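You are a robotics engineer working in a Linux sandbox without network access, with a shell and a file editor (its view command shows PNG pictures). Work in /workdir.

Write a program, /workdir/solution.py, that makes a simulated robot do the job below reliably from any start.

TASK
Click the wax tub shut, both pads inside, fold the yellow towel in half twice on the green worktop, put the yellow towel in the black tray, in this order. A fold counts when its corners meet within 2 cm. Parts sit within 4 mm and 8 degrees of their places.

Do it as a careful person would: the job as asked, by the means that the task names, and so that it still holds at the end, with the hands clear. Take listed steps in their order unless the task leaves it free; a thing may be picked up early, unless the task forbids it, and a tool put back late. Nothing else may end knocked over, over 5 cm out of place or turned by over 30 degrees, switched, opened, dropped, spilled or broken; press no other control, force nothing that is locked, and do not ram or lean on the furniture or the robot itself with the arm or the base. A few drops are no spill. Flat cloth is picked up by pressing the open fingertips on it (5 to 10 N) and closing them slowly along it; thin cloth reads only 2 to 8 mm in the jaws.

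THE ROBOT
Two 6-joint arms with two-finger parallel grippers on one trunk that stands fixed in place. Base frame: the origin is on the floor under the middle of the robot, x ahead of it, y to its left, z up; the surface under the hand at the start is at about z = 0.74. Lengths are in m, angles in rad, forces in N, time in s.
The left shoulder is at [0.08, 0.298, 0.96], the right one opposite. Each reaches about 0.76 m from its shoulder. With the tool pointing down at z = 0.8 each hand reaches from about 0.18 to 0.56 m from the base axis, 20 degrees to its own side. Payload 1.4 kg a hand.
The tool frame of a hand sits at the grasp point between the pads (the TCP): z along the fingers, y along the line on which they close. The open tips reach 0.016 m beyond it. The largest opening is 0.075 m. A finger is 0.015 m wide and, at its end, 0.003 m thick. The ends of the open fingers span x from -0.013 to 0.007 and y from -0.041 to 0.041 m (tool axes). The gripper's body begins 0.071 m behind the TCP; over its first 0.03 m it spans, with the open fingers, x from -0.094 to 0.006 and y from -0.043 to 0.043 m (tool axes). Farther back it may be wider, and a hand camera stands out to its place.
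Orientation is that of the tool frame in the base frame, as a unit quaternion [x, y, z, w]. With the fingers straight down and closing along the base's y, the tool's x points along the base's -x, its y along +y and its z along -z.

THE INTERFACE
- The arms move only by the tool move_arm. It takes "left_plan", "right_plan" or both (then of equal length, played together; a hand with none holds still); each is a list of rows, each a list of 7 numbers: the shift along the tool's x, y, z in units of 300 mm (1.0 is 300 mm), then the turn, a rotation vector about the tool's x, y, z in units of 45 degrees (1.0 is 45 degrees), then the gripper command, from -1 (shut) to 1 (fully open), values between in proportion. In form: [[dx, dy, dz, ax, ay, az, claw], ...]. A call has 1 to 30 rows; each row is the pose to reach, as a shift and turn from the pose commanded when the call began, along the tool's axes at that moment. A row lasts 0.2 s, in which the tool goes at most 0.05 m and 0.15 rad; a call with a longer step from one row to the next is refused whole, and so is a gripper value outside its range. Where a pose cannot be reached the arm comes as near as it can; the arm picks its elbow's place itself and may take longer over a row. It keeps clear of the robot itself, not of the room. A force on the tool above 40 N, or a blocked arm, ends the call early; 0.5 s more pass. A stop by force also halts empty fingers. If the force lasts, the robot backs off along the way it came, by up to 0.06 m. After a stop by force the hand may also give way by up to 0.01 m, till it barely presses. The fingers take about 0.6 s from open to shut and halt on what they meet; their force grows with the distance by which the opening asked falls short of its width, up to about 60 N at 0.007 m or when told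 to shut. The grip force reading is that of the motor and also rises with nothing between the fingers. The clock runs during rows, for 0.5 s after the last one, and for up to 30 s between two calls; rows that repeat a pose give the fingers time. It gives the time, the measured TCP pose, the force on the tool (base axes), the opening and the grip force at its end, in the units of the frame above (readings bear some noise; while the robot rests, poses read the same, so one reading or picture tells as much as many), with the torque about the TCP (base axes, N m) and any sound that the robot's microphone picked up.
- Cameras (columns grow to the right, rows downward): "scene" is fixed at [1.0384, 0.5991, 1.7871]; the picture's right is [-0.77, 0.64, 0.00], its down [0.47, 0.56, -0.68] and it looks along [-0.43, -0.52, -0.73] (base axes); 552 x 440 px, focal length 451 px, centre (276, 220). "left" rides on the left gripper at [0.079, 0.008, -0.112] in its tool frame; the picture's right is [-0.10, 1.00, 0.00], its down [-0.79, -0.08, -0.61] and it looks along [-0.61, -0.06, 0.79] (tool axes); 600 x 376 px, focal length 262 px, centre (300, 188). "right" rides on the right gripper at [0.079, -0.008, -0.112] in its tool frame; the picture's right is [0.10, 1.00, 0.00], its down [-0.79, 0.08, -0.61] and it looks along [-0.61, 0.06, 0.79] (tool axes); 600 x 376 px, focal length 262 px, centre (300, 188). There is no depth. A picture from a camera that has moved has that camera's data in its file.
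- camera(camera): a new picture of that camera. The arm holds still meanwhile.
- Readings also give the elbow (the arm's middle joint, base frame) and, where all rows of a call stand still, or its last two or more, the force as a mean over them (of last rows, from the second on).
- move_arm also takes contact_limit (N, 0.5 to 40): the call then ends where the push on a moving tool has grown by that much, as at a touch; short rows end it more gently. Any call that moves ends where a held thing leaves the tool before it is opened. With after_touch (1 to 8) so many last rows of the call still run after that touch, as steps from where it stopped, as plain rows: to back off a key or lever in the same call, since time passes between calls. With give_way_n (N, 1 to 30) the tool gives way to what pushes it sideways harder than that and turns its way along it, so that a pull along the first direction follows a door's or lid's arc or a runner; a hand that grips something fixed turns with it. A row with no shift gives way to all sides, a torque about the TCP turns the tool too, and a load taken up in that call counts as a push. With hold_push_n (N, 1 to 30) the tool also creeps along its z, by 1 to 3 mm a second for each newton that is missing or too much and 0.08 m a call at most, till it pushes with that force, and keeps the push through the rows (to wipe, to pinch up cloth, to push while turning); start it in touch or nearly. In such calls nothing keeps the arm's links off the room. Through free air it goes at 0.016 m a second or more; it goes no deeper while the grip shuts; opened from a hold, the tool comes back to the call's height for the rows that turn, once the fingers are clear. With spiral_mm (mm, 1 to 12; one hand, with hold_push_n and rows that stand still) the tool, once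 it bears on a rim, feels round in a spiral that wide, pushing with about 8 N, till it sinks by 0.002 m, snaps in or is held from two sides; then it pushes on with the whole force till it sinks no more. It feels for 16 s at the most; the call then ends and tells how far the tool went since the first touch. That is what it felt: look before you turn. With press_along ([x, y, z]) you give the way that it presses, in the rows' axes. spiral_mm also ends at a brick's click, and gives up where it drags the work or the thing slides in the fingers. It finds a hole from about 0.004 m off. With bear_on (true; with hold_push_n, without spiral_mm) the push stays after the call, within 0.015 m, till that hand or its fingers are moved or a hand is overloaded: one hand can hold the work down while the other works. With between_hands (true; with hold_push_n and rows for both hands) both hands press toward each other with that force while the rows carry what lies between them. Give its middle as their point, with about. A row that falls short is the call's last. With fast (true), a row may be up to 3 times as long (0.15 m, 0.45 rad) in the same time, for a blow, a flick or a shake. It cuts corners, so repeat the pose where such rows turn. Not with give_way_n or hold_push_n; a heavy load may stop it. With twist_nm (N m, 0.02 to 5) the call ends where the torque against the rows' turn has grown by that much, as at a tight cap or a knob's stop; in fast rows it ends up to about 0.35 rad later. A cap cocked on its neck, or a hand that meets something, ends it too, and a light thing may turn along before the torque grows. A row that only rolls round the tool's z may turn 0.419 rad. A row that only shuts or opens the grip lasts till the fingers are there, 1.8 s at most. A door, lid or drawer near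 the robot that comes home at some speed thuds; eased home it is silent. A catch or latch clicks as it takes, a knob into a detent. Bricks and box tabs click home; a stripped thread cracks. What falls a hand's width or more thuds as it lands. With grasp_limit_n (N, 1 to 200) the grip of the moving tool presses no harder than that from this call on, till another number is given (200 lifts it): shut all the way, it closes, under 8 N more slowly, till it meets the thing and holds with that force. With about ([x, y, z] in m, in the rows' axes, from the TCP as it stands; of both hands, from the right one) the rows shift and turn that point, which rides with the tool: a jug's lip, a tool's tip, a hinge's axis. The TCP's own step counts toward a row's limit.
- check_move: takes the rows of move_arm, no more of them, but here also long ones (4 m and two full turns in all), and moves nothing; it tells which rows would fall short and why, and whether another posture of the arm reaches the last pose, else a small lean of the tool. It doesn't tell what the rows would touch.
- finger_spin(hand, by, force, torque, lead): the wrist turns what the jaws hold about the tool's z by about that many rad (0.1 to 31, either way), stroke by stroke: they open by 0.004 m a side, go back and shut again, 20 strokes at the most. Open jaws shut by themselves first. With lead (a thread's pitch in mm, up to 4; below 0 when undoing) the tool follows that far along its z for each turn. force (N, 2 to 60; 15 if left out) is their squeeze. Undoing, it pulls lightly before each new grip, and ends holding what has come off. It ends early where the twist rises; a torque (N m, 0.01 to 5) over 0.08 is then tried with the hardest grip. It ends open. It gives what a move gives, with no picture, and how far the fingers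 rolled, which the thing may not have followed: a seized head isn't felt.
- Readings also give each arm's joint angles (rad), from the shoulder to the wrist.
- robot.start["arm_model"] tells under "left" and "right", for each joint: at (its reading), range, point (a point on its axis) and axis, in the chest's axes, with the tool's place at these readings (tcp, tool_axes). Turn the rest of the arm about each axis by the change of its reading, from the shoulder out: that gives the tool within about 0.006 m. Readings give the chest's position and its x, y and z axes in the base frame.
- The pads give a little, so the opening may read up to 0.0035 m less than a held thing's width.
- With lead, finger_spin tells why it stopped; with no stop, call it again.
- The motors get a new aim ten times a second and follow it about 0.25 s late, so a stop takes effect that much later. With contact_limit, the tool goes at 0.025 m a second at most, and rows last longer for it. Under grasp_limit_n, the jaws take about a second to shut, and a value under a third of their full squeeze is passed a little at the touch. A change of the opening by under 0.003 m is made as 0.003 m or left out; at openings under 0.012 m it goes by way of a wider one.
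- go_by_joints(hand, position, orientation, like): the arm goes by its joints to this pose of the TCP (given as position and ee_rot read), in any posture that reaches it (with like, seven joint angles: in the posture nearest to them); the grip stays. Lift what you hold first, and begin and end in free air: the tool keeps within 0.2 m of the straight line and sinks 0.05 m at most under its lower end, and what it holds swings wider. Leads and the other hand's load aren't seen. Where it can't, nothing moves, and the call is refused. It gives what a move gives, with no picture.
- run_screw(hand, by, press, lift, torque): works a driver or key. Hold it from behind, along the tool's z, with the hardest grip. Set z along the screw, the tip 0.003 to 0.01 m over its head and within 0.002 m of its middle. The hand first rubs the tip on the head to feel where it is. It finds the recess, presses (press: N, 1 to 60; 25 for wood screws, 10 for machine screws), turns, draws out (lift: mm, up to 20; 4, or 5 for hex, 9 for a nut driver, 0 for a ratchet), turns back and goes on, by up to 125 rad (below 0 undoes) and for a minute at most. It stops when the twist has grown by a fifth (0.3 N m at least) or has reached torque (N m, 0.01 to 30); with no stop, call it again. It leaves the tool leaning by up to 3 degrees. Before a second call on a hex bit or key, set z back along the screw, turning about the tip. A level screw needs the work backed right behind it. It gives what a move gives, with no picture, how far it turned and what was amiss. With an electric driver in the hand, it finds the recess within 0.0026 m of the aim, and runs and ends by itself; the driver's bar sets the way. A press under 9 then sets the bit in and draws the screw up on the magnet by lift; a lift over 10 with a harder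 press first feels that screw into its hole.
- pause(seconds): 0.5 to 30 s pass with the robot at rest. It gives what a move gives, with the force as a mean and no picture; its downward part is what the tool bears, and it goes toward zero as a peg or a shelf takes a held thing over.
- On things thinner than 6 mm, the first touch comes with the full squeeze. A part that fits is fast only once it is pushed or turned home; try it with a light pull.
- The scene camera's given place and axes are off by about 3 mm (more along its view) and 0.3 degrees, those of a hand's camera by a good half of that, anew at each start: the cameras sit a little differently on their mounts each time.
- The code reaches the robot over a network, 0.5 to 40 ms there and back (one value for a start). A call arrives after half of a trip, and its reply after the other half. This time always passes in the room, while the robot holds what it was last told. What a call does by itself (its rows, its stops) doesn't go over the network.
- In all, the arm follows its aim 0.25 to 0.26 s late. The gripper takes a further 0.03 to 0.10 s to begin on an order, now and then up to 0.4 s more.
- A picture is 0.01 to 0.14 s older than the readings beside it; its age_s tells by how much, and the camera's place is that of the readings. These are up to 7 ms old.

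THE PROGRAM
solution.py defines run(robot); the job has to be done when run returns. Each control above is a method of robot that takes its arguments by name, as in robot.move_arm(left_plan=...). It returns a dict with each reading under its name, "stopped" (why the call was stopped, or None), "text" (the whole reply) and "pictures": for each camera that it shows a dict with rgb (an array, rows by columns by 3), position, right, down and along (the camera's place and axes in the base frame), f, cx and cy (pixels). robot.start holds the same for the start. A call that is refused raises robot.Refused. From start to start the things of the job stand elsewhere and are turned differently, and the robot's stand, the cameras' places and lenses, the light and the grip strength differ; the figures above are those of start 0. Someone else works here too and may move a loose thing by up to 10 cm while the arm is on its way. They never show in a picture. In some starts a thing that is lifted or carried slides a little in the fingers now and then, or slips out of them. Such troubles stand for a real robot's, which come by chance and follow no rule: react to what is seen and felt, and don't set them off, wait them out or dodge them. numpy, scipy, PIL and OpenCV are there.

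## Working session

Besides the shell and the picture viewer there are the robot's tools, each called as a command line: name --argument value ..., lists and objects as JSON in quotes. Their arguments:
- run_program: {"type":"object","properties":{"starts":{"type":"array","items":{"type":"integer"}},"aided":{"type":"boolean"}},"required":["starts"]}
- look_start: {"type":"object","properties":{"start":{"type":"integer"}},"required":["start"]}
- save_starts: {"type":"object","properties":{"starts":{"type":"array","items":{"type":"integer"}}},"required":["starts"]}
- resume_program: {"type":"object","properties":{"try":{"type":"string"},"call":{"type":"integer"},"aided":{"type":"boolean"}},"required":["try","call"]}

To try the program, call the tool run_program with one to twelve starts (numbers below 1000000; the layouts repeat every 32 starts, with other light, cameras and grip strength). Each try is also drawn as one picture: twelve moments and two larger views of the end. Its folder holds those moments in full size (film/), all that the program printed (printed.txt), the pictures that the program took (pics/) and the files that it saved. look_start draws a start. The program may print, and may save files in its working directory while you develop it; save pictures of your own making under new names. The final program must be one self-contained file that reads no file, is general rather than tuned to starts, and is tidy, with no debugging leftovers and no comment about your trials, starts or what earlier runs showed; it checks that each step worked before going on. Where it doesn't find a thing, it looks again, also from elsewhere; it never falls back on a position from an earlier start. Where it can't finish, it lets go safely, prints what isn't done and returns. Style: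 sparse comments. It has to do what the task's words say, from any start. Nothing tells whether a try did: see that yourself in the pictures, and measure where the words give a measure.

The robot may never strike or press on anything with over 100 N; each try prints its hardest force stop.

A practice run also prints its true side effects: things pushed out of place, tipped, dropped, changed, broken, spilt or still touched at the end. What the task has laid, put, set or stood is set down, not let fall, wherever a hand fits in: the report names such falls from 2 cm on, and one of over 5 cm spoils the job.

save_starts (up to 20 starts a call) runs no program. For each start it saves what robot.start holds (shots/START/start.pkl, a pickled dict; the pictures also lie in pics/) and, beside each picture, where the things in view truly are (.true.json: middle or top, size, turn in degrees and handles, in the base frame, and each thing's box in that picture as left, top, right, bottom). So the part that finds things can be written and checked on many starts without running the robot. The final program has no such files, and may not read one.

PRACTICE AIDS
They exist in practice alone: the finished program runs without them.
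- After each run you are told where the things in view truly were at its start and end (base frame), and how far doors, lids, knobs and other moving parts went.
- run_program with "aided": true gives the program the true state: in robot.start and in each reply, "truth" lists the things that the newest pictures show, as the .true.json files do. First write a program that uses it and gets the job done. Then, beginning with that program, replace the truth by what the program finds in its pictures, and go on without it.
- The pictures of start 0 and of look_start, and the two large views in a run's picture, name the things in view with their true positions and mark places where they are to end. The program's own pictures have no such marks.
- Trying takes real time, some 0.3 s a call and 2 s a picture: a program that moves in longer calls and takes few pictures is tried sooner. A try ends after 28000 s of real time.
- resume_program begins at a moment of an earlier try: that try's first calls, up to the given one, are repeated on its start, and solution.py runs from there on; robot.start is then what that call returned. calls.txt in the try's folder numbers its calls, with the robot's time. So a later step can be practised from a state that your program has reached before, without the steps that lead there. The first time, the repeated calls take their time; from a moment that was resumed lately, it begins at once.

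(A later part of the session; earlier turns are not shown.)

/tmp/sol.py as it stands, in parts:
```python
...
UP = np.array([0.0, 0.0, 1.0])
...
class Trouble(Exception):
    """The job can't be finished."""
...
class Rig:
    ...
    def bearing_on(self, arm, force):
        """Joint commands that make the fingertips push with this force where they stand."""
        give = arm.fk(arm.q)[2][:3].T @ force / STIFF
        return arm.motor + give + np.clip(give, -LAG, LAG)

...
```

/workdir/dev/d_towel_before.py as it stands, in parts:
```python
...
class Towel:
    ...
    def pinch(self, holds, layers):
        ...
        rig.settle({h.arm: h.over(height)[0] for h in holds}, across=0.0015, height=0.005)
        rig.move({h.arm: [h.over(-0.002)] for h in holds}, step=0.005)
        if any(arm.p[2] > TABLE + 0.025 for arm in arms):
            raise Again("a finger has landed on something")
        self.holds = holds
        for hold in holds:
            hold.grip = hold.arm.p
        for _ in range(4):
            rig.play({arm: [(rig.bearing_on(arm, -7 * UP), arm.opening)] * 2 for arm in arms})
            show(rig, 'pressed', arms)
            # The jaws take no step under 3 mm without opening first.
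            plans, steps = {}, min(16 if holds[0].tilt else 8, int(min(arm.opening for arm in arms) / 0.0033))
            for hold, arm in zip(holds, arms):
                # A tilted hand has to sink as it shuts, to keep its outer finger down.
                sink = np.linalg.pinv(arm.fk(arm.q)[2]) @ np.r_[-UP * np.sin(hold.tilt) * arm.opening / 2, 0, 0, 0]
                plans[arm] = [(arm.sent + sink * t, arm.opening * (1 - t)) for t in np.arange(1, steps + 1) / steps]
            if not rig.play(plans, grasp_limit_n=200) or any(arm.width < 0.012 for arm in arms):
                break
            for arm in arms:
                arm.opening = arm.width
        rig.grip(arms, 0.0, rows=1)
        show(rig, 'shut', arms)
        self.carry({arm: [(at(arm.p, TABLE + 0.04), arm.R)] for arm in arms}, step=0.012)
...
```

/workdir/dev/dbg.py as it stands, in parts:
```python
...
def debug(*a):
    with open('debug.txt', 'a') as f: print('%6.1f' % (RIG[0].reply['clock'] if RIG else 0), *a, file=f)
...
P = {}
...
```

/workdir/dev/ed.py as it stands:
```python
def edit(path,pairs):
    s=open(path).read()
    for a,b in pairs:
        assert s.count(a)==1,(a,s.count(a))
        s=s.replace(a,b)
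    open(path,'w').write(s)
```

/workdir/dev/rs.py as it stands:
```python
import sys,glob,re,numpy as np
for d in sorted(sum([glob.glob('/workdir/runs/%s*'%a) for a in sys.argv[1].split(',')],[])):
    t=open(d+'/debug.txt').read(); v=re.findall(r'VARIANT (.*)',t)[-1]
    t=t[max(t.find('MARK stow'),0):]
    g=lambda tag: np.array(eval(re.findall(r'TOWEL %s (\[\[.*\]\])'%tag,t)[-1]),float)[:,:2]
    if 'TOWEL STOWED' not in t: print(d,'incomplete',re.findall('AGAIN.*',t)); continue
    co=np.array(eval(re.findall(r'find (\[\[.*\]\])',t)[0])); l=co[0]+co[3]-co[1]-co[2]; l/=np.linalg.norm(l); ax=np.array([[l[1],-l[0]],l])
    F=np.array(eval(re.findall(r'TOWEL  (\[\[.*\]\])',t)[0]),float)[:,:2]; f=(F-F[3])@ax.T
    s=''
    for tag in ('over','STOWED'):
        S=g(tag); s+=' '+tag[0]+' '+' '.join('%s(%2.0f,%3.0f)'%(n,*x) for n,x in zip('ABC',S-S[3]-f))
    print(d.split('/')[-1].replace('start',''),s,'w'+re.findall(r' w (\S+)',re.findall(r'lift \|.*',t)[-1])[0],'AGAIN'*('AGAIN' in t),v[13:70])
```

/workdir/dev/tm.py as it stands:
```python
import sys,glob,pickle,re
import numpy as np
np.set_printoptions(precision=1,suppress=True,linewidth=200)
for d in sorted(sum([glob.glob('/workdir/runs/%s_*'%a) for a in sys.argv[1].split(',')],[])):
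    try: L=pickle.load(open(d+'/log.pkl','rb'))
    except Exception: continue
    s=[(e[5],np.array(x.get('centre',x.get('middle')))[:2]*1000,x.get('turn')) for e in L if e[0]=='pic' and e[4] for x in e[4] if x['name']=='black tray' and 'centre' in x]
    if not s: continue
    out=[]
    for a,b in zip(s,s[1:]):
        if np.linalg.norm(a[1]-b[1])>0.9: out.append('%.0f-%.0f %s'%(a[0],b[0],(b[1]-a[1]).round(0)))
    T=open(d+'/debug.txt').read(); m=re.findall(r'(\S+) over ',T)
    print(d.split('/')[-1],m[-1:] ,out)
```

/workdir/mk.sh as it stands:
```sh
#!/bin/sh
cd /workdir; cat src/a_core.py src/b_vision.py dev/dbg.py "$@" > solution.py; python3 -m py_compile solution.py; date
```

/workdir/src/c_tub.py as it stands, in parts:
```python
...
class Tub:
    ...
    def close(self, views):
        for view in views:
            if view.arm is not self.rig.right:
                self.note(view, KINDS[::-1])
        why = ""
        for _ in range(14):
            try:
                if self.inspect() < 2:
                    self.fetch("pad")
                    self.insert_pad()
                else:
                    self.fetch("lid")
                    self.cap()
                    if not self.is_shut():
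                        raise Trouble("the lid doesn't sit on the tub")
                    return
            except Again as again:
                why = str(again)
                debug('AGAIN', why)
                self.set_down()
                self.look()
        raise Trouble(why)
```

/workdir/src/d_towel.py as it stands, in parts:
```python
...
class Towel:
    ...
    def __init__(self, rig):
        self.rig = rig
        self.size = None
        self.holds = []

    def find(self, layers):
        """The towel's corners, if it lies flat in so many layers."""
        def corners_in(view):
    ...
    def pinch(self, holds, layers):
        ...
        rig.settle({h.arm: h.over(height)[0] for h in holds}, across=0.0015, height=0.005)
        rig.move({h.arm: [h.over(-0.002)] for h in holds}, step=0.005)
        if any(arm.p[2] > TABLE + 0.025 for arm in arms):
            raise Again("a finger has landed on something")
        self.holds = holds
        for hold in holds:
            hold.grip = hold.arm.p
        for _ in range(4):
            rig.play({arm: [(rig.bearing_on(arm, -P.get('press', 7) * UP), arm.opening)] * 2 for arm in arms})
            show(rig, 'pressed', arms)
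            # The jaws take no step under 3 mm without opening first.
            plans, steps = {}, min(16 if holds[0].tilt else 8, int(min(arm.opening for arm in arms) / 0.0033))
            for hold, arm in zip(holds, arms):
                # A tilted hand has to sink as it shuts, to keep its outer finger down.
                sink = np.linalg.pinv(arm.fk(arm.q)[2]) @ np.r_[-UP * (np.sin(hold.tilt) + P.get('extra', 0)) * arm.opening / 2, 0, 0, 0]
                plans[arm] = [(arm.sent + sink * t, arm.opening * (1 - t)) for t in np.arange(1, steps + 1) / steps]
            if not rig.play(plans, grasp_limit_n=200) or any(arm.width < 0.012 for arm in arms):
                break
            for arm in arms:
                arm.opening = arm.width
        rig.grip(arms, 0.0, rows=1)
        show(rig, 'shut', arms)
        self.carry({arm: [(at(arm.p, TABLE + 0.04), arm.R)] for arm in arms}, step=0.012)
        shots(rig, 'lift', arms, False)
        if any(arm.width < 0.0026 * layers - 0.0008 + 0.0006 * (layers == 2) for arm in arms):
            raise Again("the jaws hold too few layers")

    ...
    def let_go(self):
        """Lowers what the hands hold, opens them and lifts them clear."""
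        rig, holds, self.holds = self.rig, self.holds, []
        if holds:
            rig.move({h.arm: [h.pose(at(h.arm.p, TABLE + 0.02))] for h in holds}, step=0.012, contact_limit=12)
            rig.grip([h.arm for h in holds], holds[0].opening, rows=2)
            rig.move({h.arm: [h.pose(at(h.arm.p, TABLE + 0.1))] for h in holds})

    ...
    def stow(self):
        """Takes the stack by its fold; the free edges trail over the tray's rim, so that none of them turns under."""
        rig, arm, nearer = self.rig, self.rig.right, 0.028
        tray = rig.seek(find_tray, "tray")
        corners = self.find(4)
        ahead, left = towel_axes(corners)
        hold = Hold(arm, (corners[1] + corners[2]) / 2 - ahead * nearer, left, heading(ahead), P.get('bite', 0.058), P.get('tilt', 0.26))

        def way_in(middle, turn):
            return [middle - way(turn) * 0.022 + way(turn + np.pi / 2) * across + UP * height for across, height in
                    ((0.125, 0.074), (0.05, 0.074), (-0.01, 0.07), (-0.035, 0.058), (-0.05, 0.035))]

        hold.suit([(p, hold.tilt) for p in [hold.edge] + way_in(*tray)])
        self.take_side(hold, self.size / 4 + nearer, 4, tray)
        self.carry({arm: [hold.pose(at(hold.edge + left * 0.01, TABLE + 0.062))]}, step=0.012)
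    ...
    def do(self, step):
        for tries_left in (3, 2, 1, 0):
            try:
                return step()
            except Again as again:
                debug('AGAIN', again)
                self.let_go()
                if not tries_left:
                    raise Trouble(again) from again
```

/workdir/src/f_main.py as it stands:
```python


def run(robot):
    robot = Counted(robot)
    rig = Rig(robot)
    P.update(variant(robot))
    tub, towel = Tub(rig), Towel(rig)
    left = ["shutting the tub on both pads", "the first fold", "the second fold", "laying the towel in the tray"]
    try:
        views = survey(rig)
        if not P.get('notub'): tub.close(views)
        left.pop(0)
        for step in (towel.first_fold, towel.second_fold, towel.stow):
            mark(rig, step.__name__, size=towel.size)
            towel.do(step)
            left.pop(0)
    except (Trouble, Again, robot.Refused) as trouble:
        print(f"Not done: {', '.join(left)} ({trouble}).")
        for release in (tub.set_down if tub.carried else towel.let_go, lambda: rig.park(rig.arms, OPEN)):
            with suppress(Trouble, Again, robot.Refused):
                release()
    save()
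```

```bash
cd /workdir; python3 dev/rs.py 088,089,090,091; grep -h "pressed\|shut |" runs/08[89]*/debug.txt runs/09[01]*/debug.txt | cut -c1-130
```

```text
088_195  o A( 0, -2) B( 3, -4) C(14,-12) S A(-1, -3) B( 2, -4) C(15,-11) w10.9  tilt=0.18,extra=0.3
089_204  o A( 1,-14) B( 5, -9) C(10, -7) S A( 1,-13) B( 5, -8) C(11, -9) w10.3  tilt=0.18,extra=0.3
090_195  o A( 0, -5) B( 6,-15) C(16,-22) S A( 0, -4) B( 6,-14) C(18,-21) w10.9 AGAIN tilt=0.18,bite=0.048
/workdir/runs/091_start204 incomplete ['AGAIN the jaws hold too few layers', 'AGAIN the jaws hold too few layers', 'AGAIN the jaws hold too few layers', 'AGAIN the towel lies too close to the tray']
  98.5 pressed | r tip [ 414.4 -251.   742.3] F [ 2.3 -1.  10. ] w 64.0 g 0
 103.6 shut | r tip [ 412.8 -237.1  745.8] F [ 0.9 -1.2  5.9] w 12.6 g 34
 103.9 pressed | r tip [389.  -75.3 744.3] F [ 0.  -0.1 10.7] w 64.2 g 0
 109.2 shut | r tip [386.1 -61.4 748. ] F [0.8 0.3 3.8] w 10.4 g 52
  98.5 pressed | r tip [ 415.4 -256.8  742.2] F [ 1.9 -1.6  8.6] w 54.9 g 0
 104.0 shut | r tip [ 413.7 -247.4  746.6] F [ 1.1 -0.2  4.3] w 9.5 g 36
 120.7 pressed | r tip [ 411.9 -263.   743.2] F [ 1.5 -0.3  6.7] w 54.2 g 0
 125.4 shut | r tip [ 407.5 -249.5  747.5] F [0.9 0.3 4.9] w 11.2 g 44
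 103.9 pressed | r tip [388.2 -80.9 744. ] F [ 0.3 -0.2  7.8] w 55.3 g 0
 108.5 shut | r tip [384.7 -71.6 752.3] F [2.9 1.8 3.5] w 9.1 g 54
 126.6 pressed | r tip [382.3 -97.4 744.1] F [0.3 0.6 8.1] w 53.8 g 0
 133.2 shut | r tip [379.8 -89.8 749. ] F [1.9 0.5 3.8] w 9.3 g 53
 152.0 pressed | r tip [ 377.8 -112.2  744.2] F [1.9 0.1 7.7] w 54.0 g 0
 156.0 pressed | r tip [ 376.7 -104.3  744.3] F [ 0.9 -0.1 11.6] w 26.8 g 1
 159.3 shut | r tip [377.7 -98.2 747. ] F [-0.1  0.2  5.2] w 9.9 g 49
```

```bash
cd /workdir; printf 'tilt=0.2,bite=0.068\ntilt=0.2,bite=0.068\ntilt=0.2,bite=0.068\ntilt=0.2,bite=0.068' > dev/queue.txt; grep "MARK stow" runs/071_start193/debug.txt
```

```text
  80.4 MARK stow 70
```

resume_program --try "074_start195" --call 71 --aided true

```text
start 195: the program ran to its end; ended at 124 s after 32 calls; force stops 0; side effects: none; picture: runs/092_start195/film.png
truly, at the start (base frame, m): wax tub middle [0.405, 0.176, 0.772], turned 116.0 degrees; wax pad middle [0.29, 0.117, 0.748], turned -167.0 degrees; wax pad middle [0.628, 0.195, 0.748], turned -116.0 degrees; tub lid middle [0.517, 0.326, 0.747], turned -112.0 degrees; yellow towel middle [0.489, -0.134, 0.744], its own corners [[0.281, -0.003, 0.744], [0.348, -0.34, 0.743], [0.699, -0.273, 0.745], [0.627, 0.075, 0.744]], 98% lying open; green worktop top [0.602, -0.15, 0.74], turned -90.0 degrees; black tray top [0.46, -0.5, 0.744], turned -90.0 degrees; red tray middle [0.36, 0.76, 0.753], turned -90.0 degrees
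truly, at the end (base frame, m): wax tub middle [0.405, 0.176, 0.772], turned 116.0 degrees; wax pad middle [0.29, 0.117, 0.748], turned -167.0 degrees; wax pad middle [0.628, 0.195, 0.748], turned -116.0 degrees; tub lid middle [0.517, 0.326, 0.747], turned -112.0 degrees; yellow towel middle [0.466, -0.508, 0.756], its own corners [[0.537, -0.41, 0.752], [0.542, -0.407, 0.756], [0.545, -0.421, 0.764], [0.542, -0.418, 0.747]], 26% lying open; green worktop top [0.602, -0.15, 0.74], turned -90.0 degrees; black tray top [0.46, -0.5, 0.744], turned -90.0 degrees; black tray middle [0.46, -0.5, 0.76], turned -90.0 degrees; red tray middle [0.36, 0.76, 0.753], turned -90.0 degrees
```

resume_program --try "074_start204" --call 70 --aided true

```text
start 204: the program ran to its end; ended at 124 s after 32 calls; force stops 0; side effects: none; picture: runs/093_start204/film.png
truly, at the start (base frame, m): wax tub middle [0.291, 0.423, 0.772], turned 179.0 degrees; wax pad middle [0.339, 0.567, 0.748], turned 116.0 degrees; wax pad middle [0.33, 0.327, 0.748], turned -132.0 degrees; tub lid middle [0.546, 0.355, 0.747], turned 164.0 degrees; yellow towel middle [0.479, 0.054, 0.744], its own corners [[0.289, 0.209, 0.744], [0.315, -0.134, 0.743], [0.671, -0.109, 0.745], [0.641, 0.245, 0.744]], 98% lying open; green worktop top [0.552, 0.05, 0.74], turned -90.0 degrees; black tray top [0.41, -0.3, 0.744], turned -90.0 degrees; black tray middle [0.41, -0.3, 0.76], turned -90.0 degrees
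truly, at the end (base frame, m): wax tub middle [0.291, 0.423, 0.772], turned 179.0 degrees; wax pad middle [0.339, 0.567, 0.748], turned 116.0 degrees; wax pad middle [0.33, 0.327, 0.748], turned -132.0 degrees; tub lid middle [0.546, 0.355, 0.747], turned 164.0 degrees; yellow towel middle [0.416, -0.315, 0.756], its own corners [[0.491, -0.219, 0.753], [0.492, -0.215, 0.758], [0.495, -0.23, 0.764], [0.49, -0.22, 0.747]], 26% lying open; green worktop top [0.552, 0.05, 0.74], turned -90.0 degrees; black tray top [0.41, -0.3, 0.744], turned -90.0 degrees; black tray middle [0.41, -0.3, 0.76], turned -90.0 degrees
```

resume_program --try "071_start166" --call 70 --aided true

```text
start 166: the program ran to its end; ended at 111 s after 33 calls; force stops 0; side effects: none; picture: runs/094_start166/film.png
truly, at the start (base frame, m): wax tub middle [0.393, 0.368, 0.772], turned -162.0 degrees; wax pad middle [0.691, 0.274, 0.748], turned 167.0 degrees; wax pad middle [0.41, 0.271, 0.748], turned 81.0 degrees; tub lid middle [0.443, 0.183, 0.747], turned 58.0 degrees; yellow towel middle [0.58, -0.044, 0.744], its own corners [[0.381, 0.1, 0.744], [0.426, -0.24, 0.743], [0.781, -0.196, 0.745], [0.731, 0.156, 0.744]], 98% lying open; green worktop top [0.652, -0.05, 0.74], turned -90.0 degrees; black tray top [0.51, -0.4, 0.744], turned -90.0 degrees
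truly, at the end (base frame, m): wax tub middle [0.393, 0.368, 0.772], turned -162.0 degrees; wax pad middle [0.691, 0.274, 0.748], turned 167.0 degrees; wax pad middle [0.41, 0.271, 0.748], turned 81.0 degrees; tub lid middle [0.443, 0.183, 0.747], turned 58.0 degrees; yellow towel middle [0.511, -0.419, 0.756], its own corners [[0.583, -0.32, 0.753], [0.575, -0.314, 0.759], [0.586, -0.328, 0.765], [0.584, -0.321, 0.747]], 26% lying open; green worktop top [0.652, -0.05, 0.74], turned -90.0 degrees; black tray top [0.51, -0.4, 0.744], turned -90.0 degrees; black tray middle [0.51, -0.4, 0.76], turned -90.0 degrees
```

```bash
cd /workdir; python3 dev/rs.py 092,093,094; grep -h "pressed\|shut |" runs/09[2-4]*/debug.txt | cut -c1-130
```

```text
092_195  o A(-1,  2) B( 1,  2) C(11, -3) S A(-1,  2) B(-0,  2) C(10, -4) w11.5  tilt=0.2,bite=0.068
093_204  o A(-0, -1) B( 4,  3) C( 8,  4) S A(-0, -1) B( 4,  3) C( 9,  3) w12.3  tilt=0.2,bite=0.068
094_166  o A( 1, -0) B( 3,  0) C( 6,  2) S A( 1,  1) B( 2,  0) C( 6,  1) w12.8  tilt=0.2,bite=0.068
  98.5 pressed | r tip [ 414.8 -247.6  743.7] F [ 2.  -0.5 10.4] w 73.8 g 0
 103.3 shut | r tip [ 414.9 -235.6  749.3] F [1.6 0.2 3.7] w 11.5 g 48
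 103.7 pressed | r tip [389.4 -71.  745.9] F [ 2.9  0.8 10.6] w 74.3 g 0
 109.0 shut | r tip [388.4 -58.3 749.9] F [1.4 1.  2.7] w 12.3 g 54
  90.0 pressed | r tip [ 456.4 -188.2  742.5] F [ 2.2 -0.6  8.6] w 73.7 g 0
  95.3 shut | r tip [ 453.1 -175.1  748. ] F [0.6 0.1 5.8] w 13.0 g 44
```

```bash
cd /workdir; python3 - <<'E'
exec(open('dev/ed.py').read())
edit('src/d_towel.py',[
("np.r_[-UP * (np.sin(hold.tilt) + P.get('extra', 0)) * arm.opening / 2, 0, 0, 0]","np.r_[-UP * np.sin(hold.tilt) * arm.opening / 2, 0, 0, 0]"),
("rig.bearing_on(arm, -P.get('press', 7) * UP)","rig.bearing_on(arm, -7 * UP)"),
("P.get('bite', 0.058), P.get('tilt', 0.26))","0.068, 0.2)"),
("(-0.01, 0.07), (-0.035, 0.058), (-0.05, 0.035))","(-0.005, 0.07), (-0.028, 0.058), (-0.042, 0.035))"),
("""        if any(arm.width < 0.0026 * layers - 0.0008 + 0.0006 * (layers == 2) for arm in arms):
""","""        least = {1: 0.0018, 2: 0.005, 4: 0.0096}[layers] * (1 if self.tries < 3 else 0.8)
        if any(arm.width < least for arm in arms):
"""),
("""        self.holds = []

    def find(""","""        self.holds = []
        self.tries = 0

    def find("""),
("""        for tries_left in (3, 2, 1, 0):
            try:
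                return step()
            except Again as again:
                debug('AGAIN', again)
                self.let_go()
                if not tries_left:
                    raise Trouble(again) from again""","""        why = ""
        for self.tries in range(1, 7):
            try:
                return step()
            except Again as again:
                why = str(again)
                debug('AGAIN', again)
                self.let_go()
        raise Trouble(why)"""),
])
E
grep -n "P.get" src/*.py; echo "{'all': {'notub': 1}}" > dev/variants.txt
./mk.sh src/c_tub.py src/d_towel.py src/e_survey.py src/f_main.py
```

```text
src/f_main.py:11:        if not P.get('notub'): tub.close(views)
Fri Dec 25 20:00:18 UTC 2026
```

run_program --starts '[263,243,244,242,256,257,237,236,215,217,218,219]' --aided true

```text
start 263: the program ran to its end; ended at 136 s after 116 calls; force stops 0; side effects: none; picture: runs/095_start263/film.png
truly, at the start (base frame, m): wax tub middle [0.348, 0.074, 0.772], turned -9.0 degrees; wax pad middle [0.602, 0.16, 0.748], turned -11.0 degrees; wax pad middle [0.492, 0.323, 0.748], turned -154.0 degrees; tub lid middle [0.326, 0.177, 0.747], turned -41.0 degrees; yellow towel middle [0.472, -0.128, 0.744], its own corners [[0.272, 0.014, 0.744], [0.32, -0.326, 0.743], [0.674, -0.278, 0.745], [0.621, 0.073, 0.744]], 98% lying open; green worktop top [0.602, -0.15, 0.74], turned -90.0 degrees; black tray top [0.46, -0.5, 0.744], turned -90.0 degrees; black tray middle [0.46, -0.5, 0.76], turned -90.0 degrees
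truly, at the end (base frame, m): wax tub middle [0.348, 0.074, 0.772], turned -9.0 degrees; wax pad middle [0.602, 0.16, 0.748], turned -11.0 degrees; wax pad middle [0.492, 0.323, 0.748], turned -154.0 degrees; tub lid middle [0.326, 0.177, 0.747], turned -41.0 degrees; yellow towel middle [0.462, -0.513, 0.756], its own corners [[0.549, -0.43, 0.753], [0.552, -0.425, 0.758], [0.56, -0.444, 0.762], [0.549, -0.426, 0.747]], 26% lying open; green worktop top [0.602, -0.15, 0.74], turned -90.0 degrees; black tray top [0.46, -0.5, 0.744], turned -90.0 degrees; black tray middle [0.46, -0.5, 0.76], turned -90.0 degrees

start 243: the program ran to its end; ended at 125 s after 101 calls; force stops 0; side effects: none; picture: runs/095_start243/film.png
truly, at the start (base frame, m): wax tub middle [0.488, 0.405, 0.772], turned 141.0 degrees; wax pad middle [0.659, 0.24, 0.748], turned 0.0 degrees; wax pad middle [0.575, 0.167, 0.748], turned 83.0 degrees; tub lid middle [0.394, 0.114, 0.747], turned 21.0 degrees; yellow towel middle [0.594, -0.083, 0.744], its own corners [[0.394, 0.059, 0.744], [0.442, -0.28, 0.743], [0.796, -0.234, 0.745], [0.744, 0.118, 0.744]], 98% lying open; green worktop top [0.652, -0.1, 0.74], turned -90.0 degrees; black tray top [0.51, -0.45, 0.744], turned -90.0 degrees
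truly, at the end (base frame, m): wax tub middle [0.488, 0.405, 0.772], turned 141.0 degrees; wax pad middle [0.659, 0.24, 0.748], turned 0.0 degrees; wax pad middle [0.575, 0.167, 0.748], turned 83.0 degrees; tub lid middle [0.394, 0.114, 0.747], turned 21.0 degrees; yellow towel middle [0.518, -0.456, 0.756], its own corners [[0.594, -0.36, 0.752], [0.591, -0.352, 0.757], [0.594, -0.37, 0.765], [0.594, -0.364, 0.747]], 26% lying open; green worktop top [0.652, -0.1, 0.74], turned -90.0 degrees; black tray top [0.51, -0.45, 0.744], turned -90.0 degrees; black tray middle [0.51, -0.45, 0.76], turned -90.0 degrees

start 244: the program ran to its end; ended at 136 s after 118 calls; force stops 0; side effects: none; picture: runs/095_start244/film.png
truly, at the start (base frame, m): wax tub middle [0.353, 0.288, 0.772], turned -43.0 degrees; wax pad middle [0.306, 0.179, 0.748], turned -144.0 degrees; wax pad middle [0.528, 0.341, 0.748], turned 2.0 degrees; tub lid middle [0.339, 0.379, 0.747], turned -93.0 degrees; yellow towel middle [0.458, -0.028, 0.744], its own corners [[0.264, 0.123, 0.744], [0.298, -0.219, 0.743], [0.653, -0.187, 0.745], [0.616, 0.166, 0.744]], 97% lying open; green worktop top [0.552, -0.05, 0.74], turned -90.0 degrees; black tray top [0.41, -0.4, 0.744], turned -90.0 degrees; black tray middle [0.41, -0.4, 0.76], turned -90.0 degrees
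truly, at the end (base frame, m): wax tub middle [0.353, 0.288, 0.772], turned -43.0 degrees; wax pad middle [0.306, 0.179, 0.748], turned -144.0 degrees; wax pad middle [0.528, 0.341, 0.748], turned 2.0 degrees; tub lid middle [0.339, 0.379, 0.747], turned -93.0 degrees; yellow towel middle [0.415, -0.404, 0.756], its own corners [[0.491, -0.309, 0.752], [0.494, -0.306, 0.757], [0.496, -0.322, 0.764], [0.493, -0.312, 0.747]], 26% lying open; green worktop top [0.552, -0.05, 0.74], turned -90.0 degrees; black tray top [0.41, -0.4, 0.744], turned -90.0 degrees; black tray middle [0.41, -0.4, 0.76], turned -90.0 degrees

start 242: the program ran to its end; ended at 124 s after 111 calls; force stops 0; side effects: none; picture: runs/095_start242/film.png
truly, at the start (base frame, m): wax tub middle [0.49, 0.23, 0.772], turned 114.0 degrees; wax pad middle [0.279, 0.173, 0.748], turned 61.0 degrees; wax pad middle [0.478, 0.42, 0.748], turned 56.0 degrees; tub lid middle [0.282, 0.287, 0.747], turned -72.0 degrees; yellow towel middle [0.465, -0.098, 0.744], its own corners [[0.271, 0.052, 0.744], [0.305, -0.29, 0.743], [0.661, -0.257, 0.745], [0.622, 0.097, 0.744]], 98% lying open; green worktop top [0.552, -0.1, 0.74], turned -90.0 degrees; black tray top [0.41, -0.45, 0.744], turned -90.0 degrees
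truly, at the end (base frame, m): wax tub middle [0.49, 0.23, 0.772], turned 114.0 degrees; wax pad middle [0.279, 0.173, 0.748], turned 61.0 degrees; wax pad middle [0.478, 0.42, 0.748], turned 56.0 degrees; tub lid middle [0.282, 0.287, 0.747], turned -72.0 degrees; yellow towel middle [0.412, -0.451, 0.756], its own corners [[0.489, -0.355, 0.752], [0.487, -0.352, 0.757], [0.492, -0.368, 0.765], [0.491, -0.359, 0.747]], 26% lying open; green worktop top [0.552, -0.1, 0.74], turned -90.0 degrees; black tray top [0.41, -0.45, 0.744], turned -90.0 degrees; black tray middle [0.41, -0.45, 0.76], turned -90.0 degrees

start 256: the program ran to its end; ended at 122 s after 107 calls; force stops 0; side effects: none; picture: runs/095_start256/film.png
truly, at the start (base frame, m): wax tub middle [0.521, 0.421, 0.772], turned -122.0 degrees; wax pad middle [0.546, 0.19, 0.748], turned -23.0 degrees; wax pad middle [0.328, 0.356, 0.748], turned 1.0 degrees; tub lid middle [0.442, 0.222, 0.747], turned 128.0 degrees; yellow towel middle [0.498, -0.047, 0.744], its own corners [[0.304, 0.104, 0.744], [0.338, -0.238, 0.743], [0.693, -0.206, 0.745], [0.656, 0.147, 0.744]], 97% lying open; green worktop top [0.602, -0.05, 0.74], turned -90.0 degrees; black tray top [0.46, -0.4, 0.744], turned -90.0 degrees
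truly, at the end (base frame, m): wax tub middle [0.521, 0.421, 0.772], turned -122.0 degrees; wax pad middle [0.546, 0.19, 0.748], turned -23.0 degrees; wax pad middle [0.328, 0.356, 0.748], turned 1.0 degrees; tub lid middle [0.442, 0.222, 0.747], turned 128.0 degrees; yellow towel middle [0.464, -0.408, 0.756], its own corners [[0.538, -0.314, 0.752], [0.542, -0.308, 0.755], [0.545, -0.323, 0.765], [0.54, -0.315, 0.747]], 26% lying open; green worktop top [0.602, -0.05, 0.74], turned -90.0 degrees; black tray top [0.46, -0.4, 0.744], turned -90.0 degrees; black tray middle [0.46, -0.4, 0.76], turned -90.0 degrees

start 257: the program ran to its end; ended at 125 s after 107 calls; force stops 0; side effects: none; picture: runs/095_start257/film.png
truly, at the start (base frame, m): wax tub middle [0.474, 0.49, 0.772], turned -164.0 degrees; wax pad middle [0.36, 0.364, 0.748], turned -97.0 degrees; wax pad middle [0.516, 0.244, 0.748], turned 112.0 degrees; tub lid middle [0.497, 0.383, 0.747], turned -170.0 degrees; yellow towel middle [0.548, 0.026, 0.744], its own corners [[0.344, 0.162, 0.744], [0.402, -0.176, 0.743], [0.754, -0.119, 0.745], [0.692, 0.231, 0.744]], 98% lying open; green worktop top [0.652, 0.0, 0.74], turned -90.0 degrees; black tray top [0.51, -0.35, 0.744], turned -90.0 degrees; black tray middle [0.51, -0.35, 0.76], turned -90.0 degrees
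truly, at the end (base frame, m): wax tub middle [0.474, 0.49, 0.772], turned -164.0 degrees; wax pad middle [0.36, 0.364, 0.748], turned -97.0 degrees; wax pad middle [0.516, 0.244, 0.748], turned 112.0 degrees; tub lid middle [0.497, 0.383, 0.747], turned -170.0 degrees; yellow towel middle [0.511, -0.354, 0.756], its own corners [[0.587, -0.259, 0.752], [0.588, -0.254, 0.757], [0.596, -0.276, 0.764], [0.588, -0.262, 0.747]], 26% lying open; green worktop top [0.652, 0.0, 0.74], turned -90.0 degrees; black tray top [0.51, -0.35, 0.744], turned -90.0 degrees; black tray middle [0.51, -0.35, 0.76], turned -90.0 degrees

start 237: the program ran to its end; ended at 128 s after 105 calls; force stops 0; side effects: none; picture: runs/095_start237/film.png
truly, at the start (base frame, m): wax tub middle [0.321, 0.298, 0.772], turned 103.0 degrees; wax pad middle [0.533, 0.477, 0.748], turned 91.0 degrees; wax pad middle [0.515, 0.34, 0.748], turned 45.0 degrees; tub lid middle [0.343, 0.492, 0.747], turned -7.0 degrees; yellow towel middle [0.552, 0.073, 0.744], its own corners [[0.38, 0.248, 0.744], [0.368, -0.095, 0.743], [0.725, -0.111, 0.745], [0.734, 0.245, 0.744]], 98% lying open; green worktop top [0.602, 0.05, 0.74], turned -90.0 degrees; black tray top [0.46, -0.3, 0.744], turned -90.0 degrees; black tray middle [0.46, -0.3, 0.76], turned -90.0 degrees
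truly, at the end (base frame, m): wax tub middle [0.321, 0.298, 0.772], turned 103.0 degrees; wax pad middle [0.533, 0.477, 0.748], turned 91.0 degrees; wax pad middle [0.515, 0.34, 0.748], turned 45.0 degrees; tub lid middle [0.343, 0.492, 0.747], turned -7.0 degrees; yellow towel middle [0.461, -0.305, 0.756], its own corners [[0.529, -0.208, 0.752], [0.528, -0.198, 0.756], [0.543, -0.22, 0.765], [0.526, -0.207, 0.747]], 27% lying open; green worktop top [0.602, 0.05, 0.74], turned -90.0 degrees; black tray top [0.46, -0.3, 0.744], turned -90.0 degrees; black tray middle [0.46, -0.3, 0.76], turned -90.0 degrees

start 236: the program ran to its end; ended at 123 s after 102 calls; force stops 0; side effects: none; picture: runs/095_start236/film.png
truly, at the start (base frame, m): wax tub middle [0.291, 0.423, 0.772], turned 179.0 degrees; wax pad middle [0.339, 0.567, 0.748], turned 116.0 degrees; wax pad middle [0.33, 0.327, 0.748], turned -132.0 degrees; tub lid middle [0.546, 0.355, 0.747], turned 164.0 degrees; yellow towel middle [0.479, 0.054, 0.744], its own corners [[0.289, 0.209, 0.744], [0.315, -0.134, 0.743], [0.671, -0.109, 0.745], [0.641, 0.245, 0.744]], 98% lying open; green worktop top [0.552, 0.05, 0.74], turned -90.0 degrees; black tray top [0.41, -0.3, 0.744], turned -90.0 degrees; black tray middle [0.41, -0.3, 0.76], turned -90.0 degrees
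truly, at the end (base frame, m): wax tub middle [0.291, 0.423, 0.772], turned 179.0 degrees; wax pad middle [0.339, 0.567, 0.748], turned 116.0 degrees; wax pad middle [0.33, 0.327, 0.748], turned -132.0 degrees; tub lid middle [0.546, 0.355, 0.747], turned 164.0 degrees; yellow towel middle [0.415, -0.304, 0.756], its own corners [[0.488, -0.207, 0.752], [0.482, -0.201, 0.756], [0.489, -0.215, 0.764], [0.487, -0.208, 0.747]], 26% lying open; green worktop top [0.552, 0.05, 0.74], turned -90.0 degrees; black tray top [0.41, -0.3, 0.744], turned -90.0 degrees; black tray middle [0.41, -0.3, 0.76], turned -90.0 degrees

start 215: the program ran to its end; ended at 120 s after 106 calls; force stops 0; side effects: none; picture: runs/095_start215/film.png
truly, at the start (base frame, m): wax tub middle [0.305, 0.269, 0.772], turned 70.0 degrees; wax pad middle [0.513, 0.287, 0.748], turned 16.0 degrees; wax pad middle [0.473, 0.436, 0.748], turned 115.0 degrees; tub lid middle [0.309, 0.426, 0.747], turned -157.0 degrees; yellow towel middle [0.521, 0.004, 0.744], its own corners [[0.313, 0.134, 0.744], [0.381, -0.202, 0.743], [0.731, -0.135, 0.745], [0.659, 0.213, 0.744]], 98% lying open; green worktop top [0.552, 0.0, 0.74], turned -90.0 degrees; black tray top [0.41, -0.35, 0.744], turned -90.0 degrees; black tray middle [0.41, -0.35, 0.76], turned -90.0 degrees
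truly, at the end (base frame, m): wax tub middle [0.305, 0.269, 0.772], turned 70.0 degrees; wax pad middle [0.513, 0.287, 0.748], turned 16.0 degrees; wax pad middle [0.473, 0.436, 0.748], turned 115.0 degrees; tub lid middle [0.309, 0.426, 0.747], turned -157.0 degrees; yellow towel middle [0.412, -0.355, 0.756], its own corners [[0.488, -0.261, 0.751], [0.485, -0.253, 0.757], [0.493, -0.27, 0.763], [0.492, -0.264, 0.747]], 26% lying open; green worktop top [0.552, 0.0, 0.74], turned -90.0 degrees; black tray top [0.41, -0.35, 0.744], turned -90.0 degrees; black tray middle [0.41, -0.35, 0.76], turned -90.0 degrees

start 217: the program ran to its end; ended at 124 s after 101 calls; force stops 0; side effects: none; picture: runs/095_start217/film.png
truly, at the start (base frame, m): wax tub middle [0.28, 0.436, 0.772], turned 178.0 degrees; wax pad middle [0.26, 0.353, 0.748], turned -156.0 degrees; wax pad middle [0.464, 0.279, 0.748], turned 74.0 degrees; tub lid middle [0.328, 0.258, 0.747], turned -83.0 degrees; yellow towel middle [0.516, -0.026, 0.744], its own corners [[0.319, 0.12, 0.744], [0.36, -0.22, 0.743], [0.715, -0.181, 0.745], [0.67, 0.172, 0.744]], 97% lying open; green worktop top [0.552, -0.05, 0.74], turned -90.0 degrees; black tray top [0.41, -0.4, 0.744], turned -90.0 degrees
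truly, at the end (base frame, m): wax tub middle [0.28, 0.436, 0.772], turned 178.0 degrees; wax pad middle [0.26, 0.353, 0.748], turned -156.0 degrees; wax pad middle [0.464, 0.279, 0.748], turned 74.0 degrees; tub lid middle [0.328, 0.258, 0.747], turned -83.0 degrees; yellow towel middle [0.412, -0.406, 0.756], its own corners [[0.485, -0.308, 0.751], [0.488, -0.305, 0.756], [0.493, -0.32, 0.764], [0.488, -0.312, 0.747]], 26% lying open; green worktop top [0.552, -0.05, 0.74], turned -90.0 degrees; black tray top [0.41, -0.4, 0.744], turned -90.0 degrees; black tray middle [0.41, -0.4, 0.76], turned -90.0 degrees

start 218: the program ran to its end; ended at 130 s after 119 calls; force stops 0; side effects: none; picture: runs/095_start218/film.png
truly, at the start (base frame, m): wax tub middle [0.566, 0.531, 0.772], turned 18.0 degrees; wax pad middle [0.428, 0.481, 0.748], turned -167.0 degrees; wax pad middle [0.462, 0.326, 0.748], turned 41.0 degrees; tub lid middle [0.33, 0.576, 0.747], turned -132.0 degrees; yellow towel middle [0.452, 0.058, 0.744], its own corners [[0.254, 0.202, 0.744], [0.298, -0.138, 0.743], [0.652, -0.095, 0.745], [0.604, 0.258, 0.744]], 98% lying open; green worktop top [0.552, 0.05, 0.74], turned -90.0 degrees; black tray top [0.41, -0.3, 0.744], turned -90.0 degrees; black tray middle [0.41, -0.3, 0.76], turned -90.0 degrees
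truly, at the end (base frame, m): wax tub middle [0.566, 0.531, 0.772], turned 18.0 degrees; wax pad middle [0.428, 0.481, 0.748], turned -167.0 degrees; wax pad middle [0.462, 0.326, 0.748], turned 41.0 degrees; tub lid middle [0.33, 0.576, 0.747], turned -132.0 degrees; yellow towel middle [0.408, -0.309, 0.756], its own corners [[0.482, -0.215, 0.752], [0.47, -0.198, 0.758], [0.481, -0.216, 0.763], [0.484, -0.217, 0.747]], 26% lying open; green worktop top [0.552, 0.05, 0.74], turned -90.0 degrees; black tray top [0.41, -0.3, 0.744], turned -90.0 degrees; black tray middle [0.41, -0.3, 0.76], turned -90.0 degrees

start 219: the program ran to its end; ended at 118 s after 104 calls; force stops 0; side effects: none; picture: runs/095_start219/film.png
truly, at the start (base frame, m): wax tub middle [0.435, 0.223, 0.772], turned -26.0 degrees; wax pad middle [0.321, 0.062, 0.748], turned -19.0 degrees; wax pad middle [0.578, 0.117, 0.748], turned -74.0 degrees; tub lid middle [0.398, 0.321, 0.747], turned 70.0 degrees; yellow towel middle [0.509, -0.138, 0.744], its own corners [[0.297, -0.015, 0.744], [0.376, -0.349, 0.743], [0.724, -0.269, 0.745], [0.639, 0.076, 0.744]], 98% lying open; green worktop top [0.552, -0.15, 0.74], turned -90.0 degrees; black tray top [0.41, -0.5, 0.744], turned -90.0 degrees; red tray middle [0.31, 0.76, 0.753], turned -90.0 degrees; black tray middle [0.41, -0.5, 0.76], turned -90.0 degrees
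truly, at the end (base frame, m): wax tub middle [0.435, 0.223, 0.772], turned -26.0 degrees; wax pad middle [0.321, 0.062, 0.748], turned -19.0 degrees; wax pad middle [0.578, 0.117, 0.748], turned -74.0 degrees; tub lid middle [0.398, 0.321, 0.747], turned 70.0 degrees; yellow towel middle [0.411, -0.507, 0.756], its own corners [[0.486, -0.415, 0.752], [0.487, -0.406, 0.757], [0.492, -0.422, 0.763], [0.489, -0.417, 0.747]], 26% lying open; green worktop top [0.552, -0.15, 0.74], turned -90.0 degrees; black tray top [0.41, -0.5, 0.744], turned -90.0 degrees; black tray middle [0.41, -0.5, 0.76], turned -90.0 degrees
```

```bash
cd /workdir; python3 dev/d2.py 095; python3 dev/rs.py 095 | cut -c1-8,45-100; python3 dev/tm.py 095 | grep -v '\[\]$'; grep -H "AGAIN" runs/095*/debug.txt | sed 's/runs.095_start//; s/.debug.txt//'; cat runs/095*/printed.txt
```

```text
 215  -3  -0   2   8   8 -88  -8  -6   9  -4  14  -7   1  11  -6  19   4 42 10 
 217  -4   1  -1   9   9 -86   0  -4   3  -8  11   0   5   7  -8  16   0 8 
 218  -4   0  -2   8   9 -91 -16  -9  18  -1  24 -14  -3  19   1  24  20 3 
 219  -4  -1   1   8   8 -84  -3  -3   8  -5  12  -2   3  11  -5  17   0 25 2 
 236   0   0  -4  11  12 -88  -9  -5   6  -8  14  -5   2   7  -7  16  20 21 
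 237   1  -4  -6   3   7 -85  -5   2   5 -15  21   2  17   9 -13  27  16 22 6 
 242  -4   2   3  10  10 -86  -7  -7   5  -8  13  -4   1   7  -9  17   0 35 29 1 
 243   0   0  13  14  19 -88  -4 -14   8   0  15  -3   0  12  -6  18   8 12 
 244  -3   0   8  13  15 -87  -5  -7   5  -7  12   1   3   6 -10  16   0 18 
 256  -3  -1   2  12  12 -85   5   1   2 -11  13   2   5   7  -8  15   0 11 
 257  -2   0  11  12  17 -86  -2  -9  11  -1  13   0   8   8 -14  23  12 27 17 
 263  -6  -1  -5   6   8 -84  -4  -0   7  -5  13   3  11   1 -18  21   0 47 18 
       a  ya   b  yb  m1 tip exB exC eyB eyC  m2 sxB sxC syB syC  mS pitch
      -3  -0   2  10  11 -86  -5  -5   7  -6  15  -2   4   9  -9  19   7
     2.0 1.5 5.9 3.1 3.9 1.9 4.9 4.5 4.1 4.3 3.7 4.6 5.2 4.1 4.7 3.6 7.9
095_215 ( 0,  3) B( 1,  2) C( 7, -2) w12.3  
095_217 ( 1,  3) B(-0,  4) C( 9, -0) w11.3  
095_218 ( 2,  2) B( 2,  1) C( 6,  2) w11.9  
095_219 ( 1,  2) B( 1,  3) C( 6, -0) w12.3  
095_236 ( 1,  1) B( 4,  1) C( 7,  1) w12.2  
095_237 ( 2,  3) B( 7,  4) C(15,  2) w11.3  
095_242 (-1,  2) B( 3,  2) C( 8, -1) w11.8  
095_243 (-0,  3) B( 1,  4) C(14, -6) w11.8  
095_244 ( 1,  3) B( 6,  1) C(10, -3) w12.2  
095_256 ( 0,  2) B(-3,  5) C( 4,  3) w11.0  
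095_257 ( 1,  1) B( 2, -3) C(17,-13) w12.2  
095_263 ( 5, -4) B( 7, -6) C(11,-13) w13.0  
```

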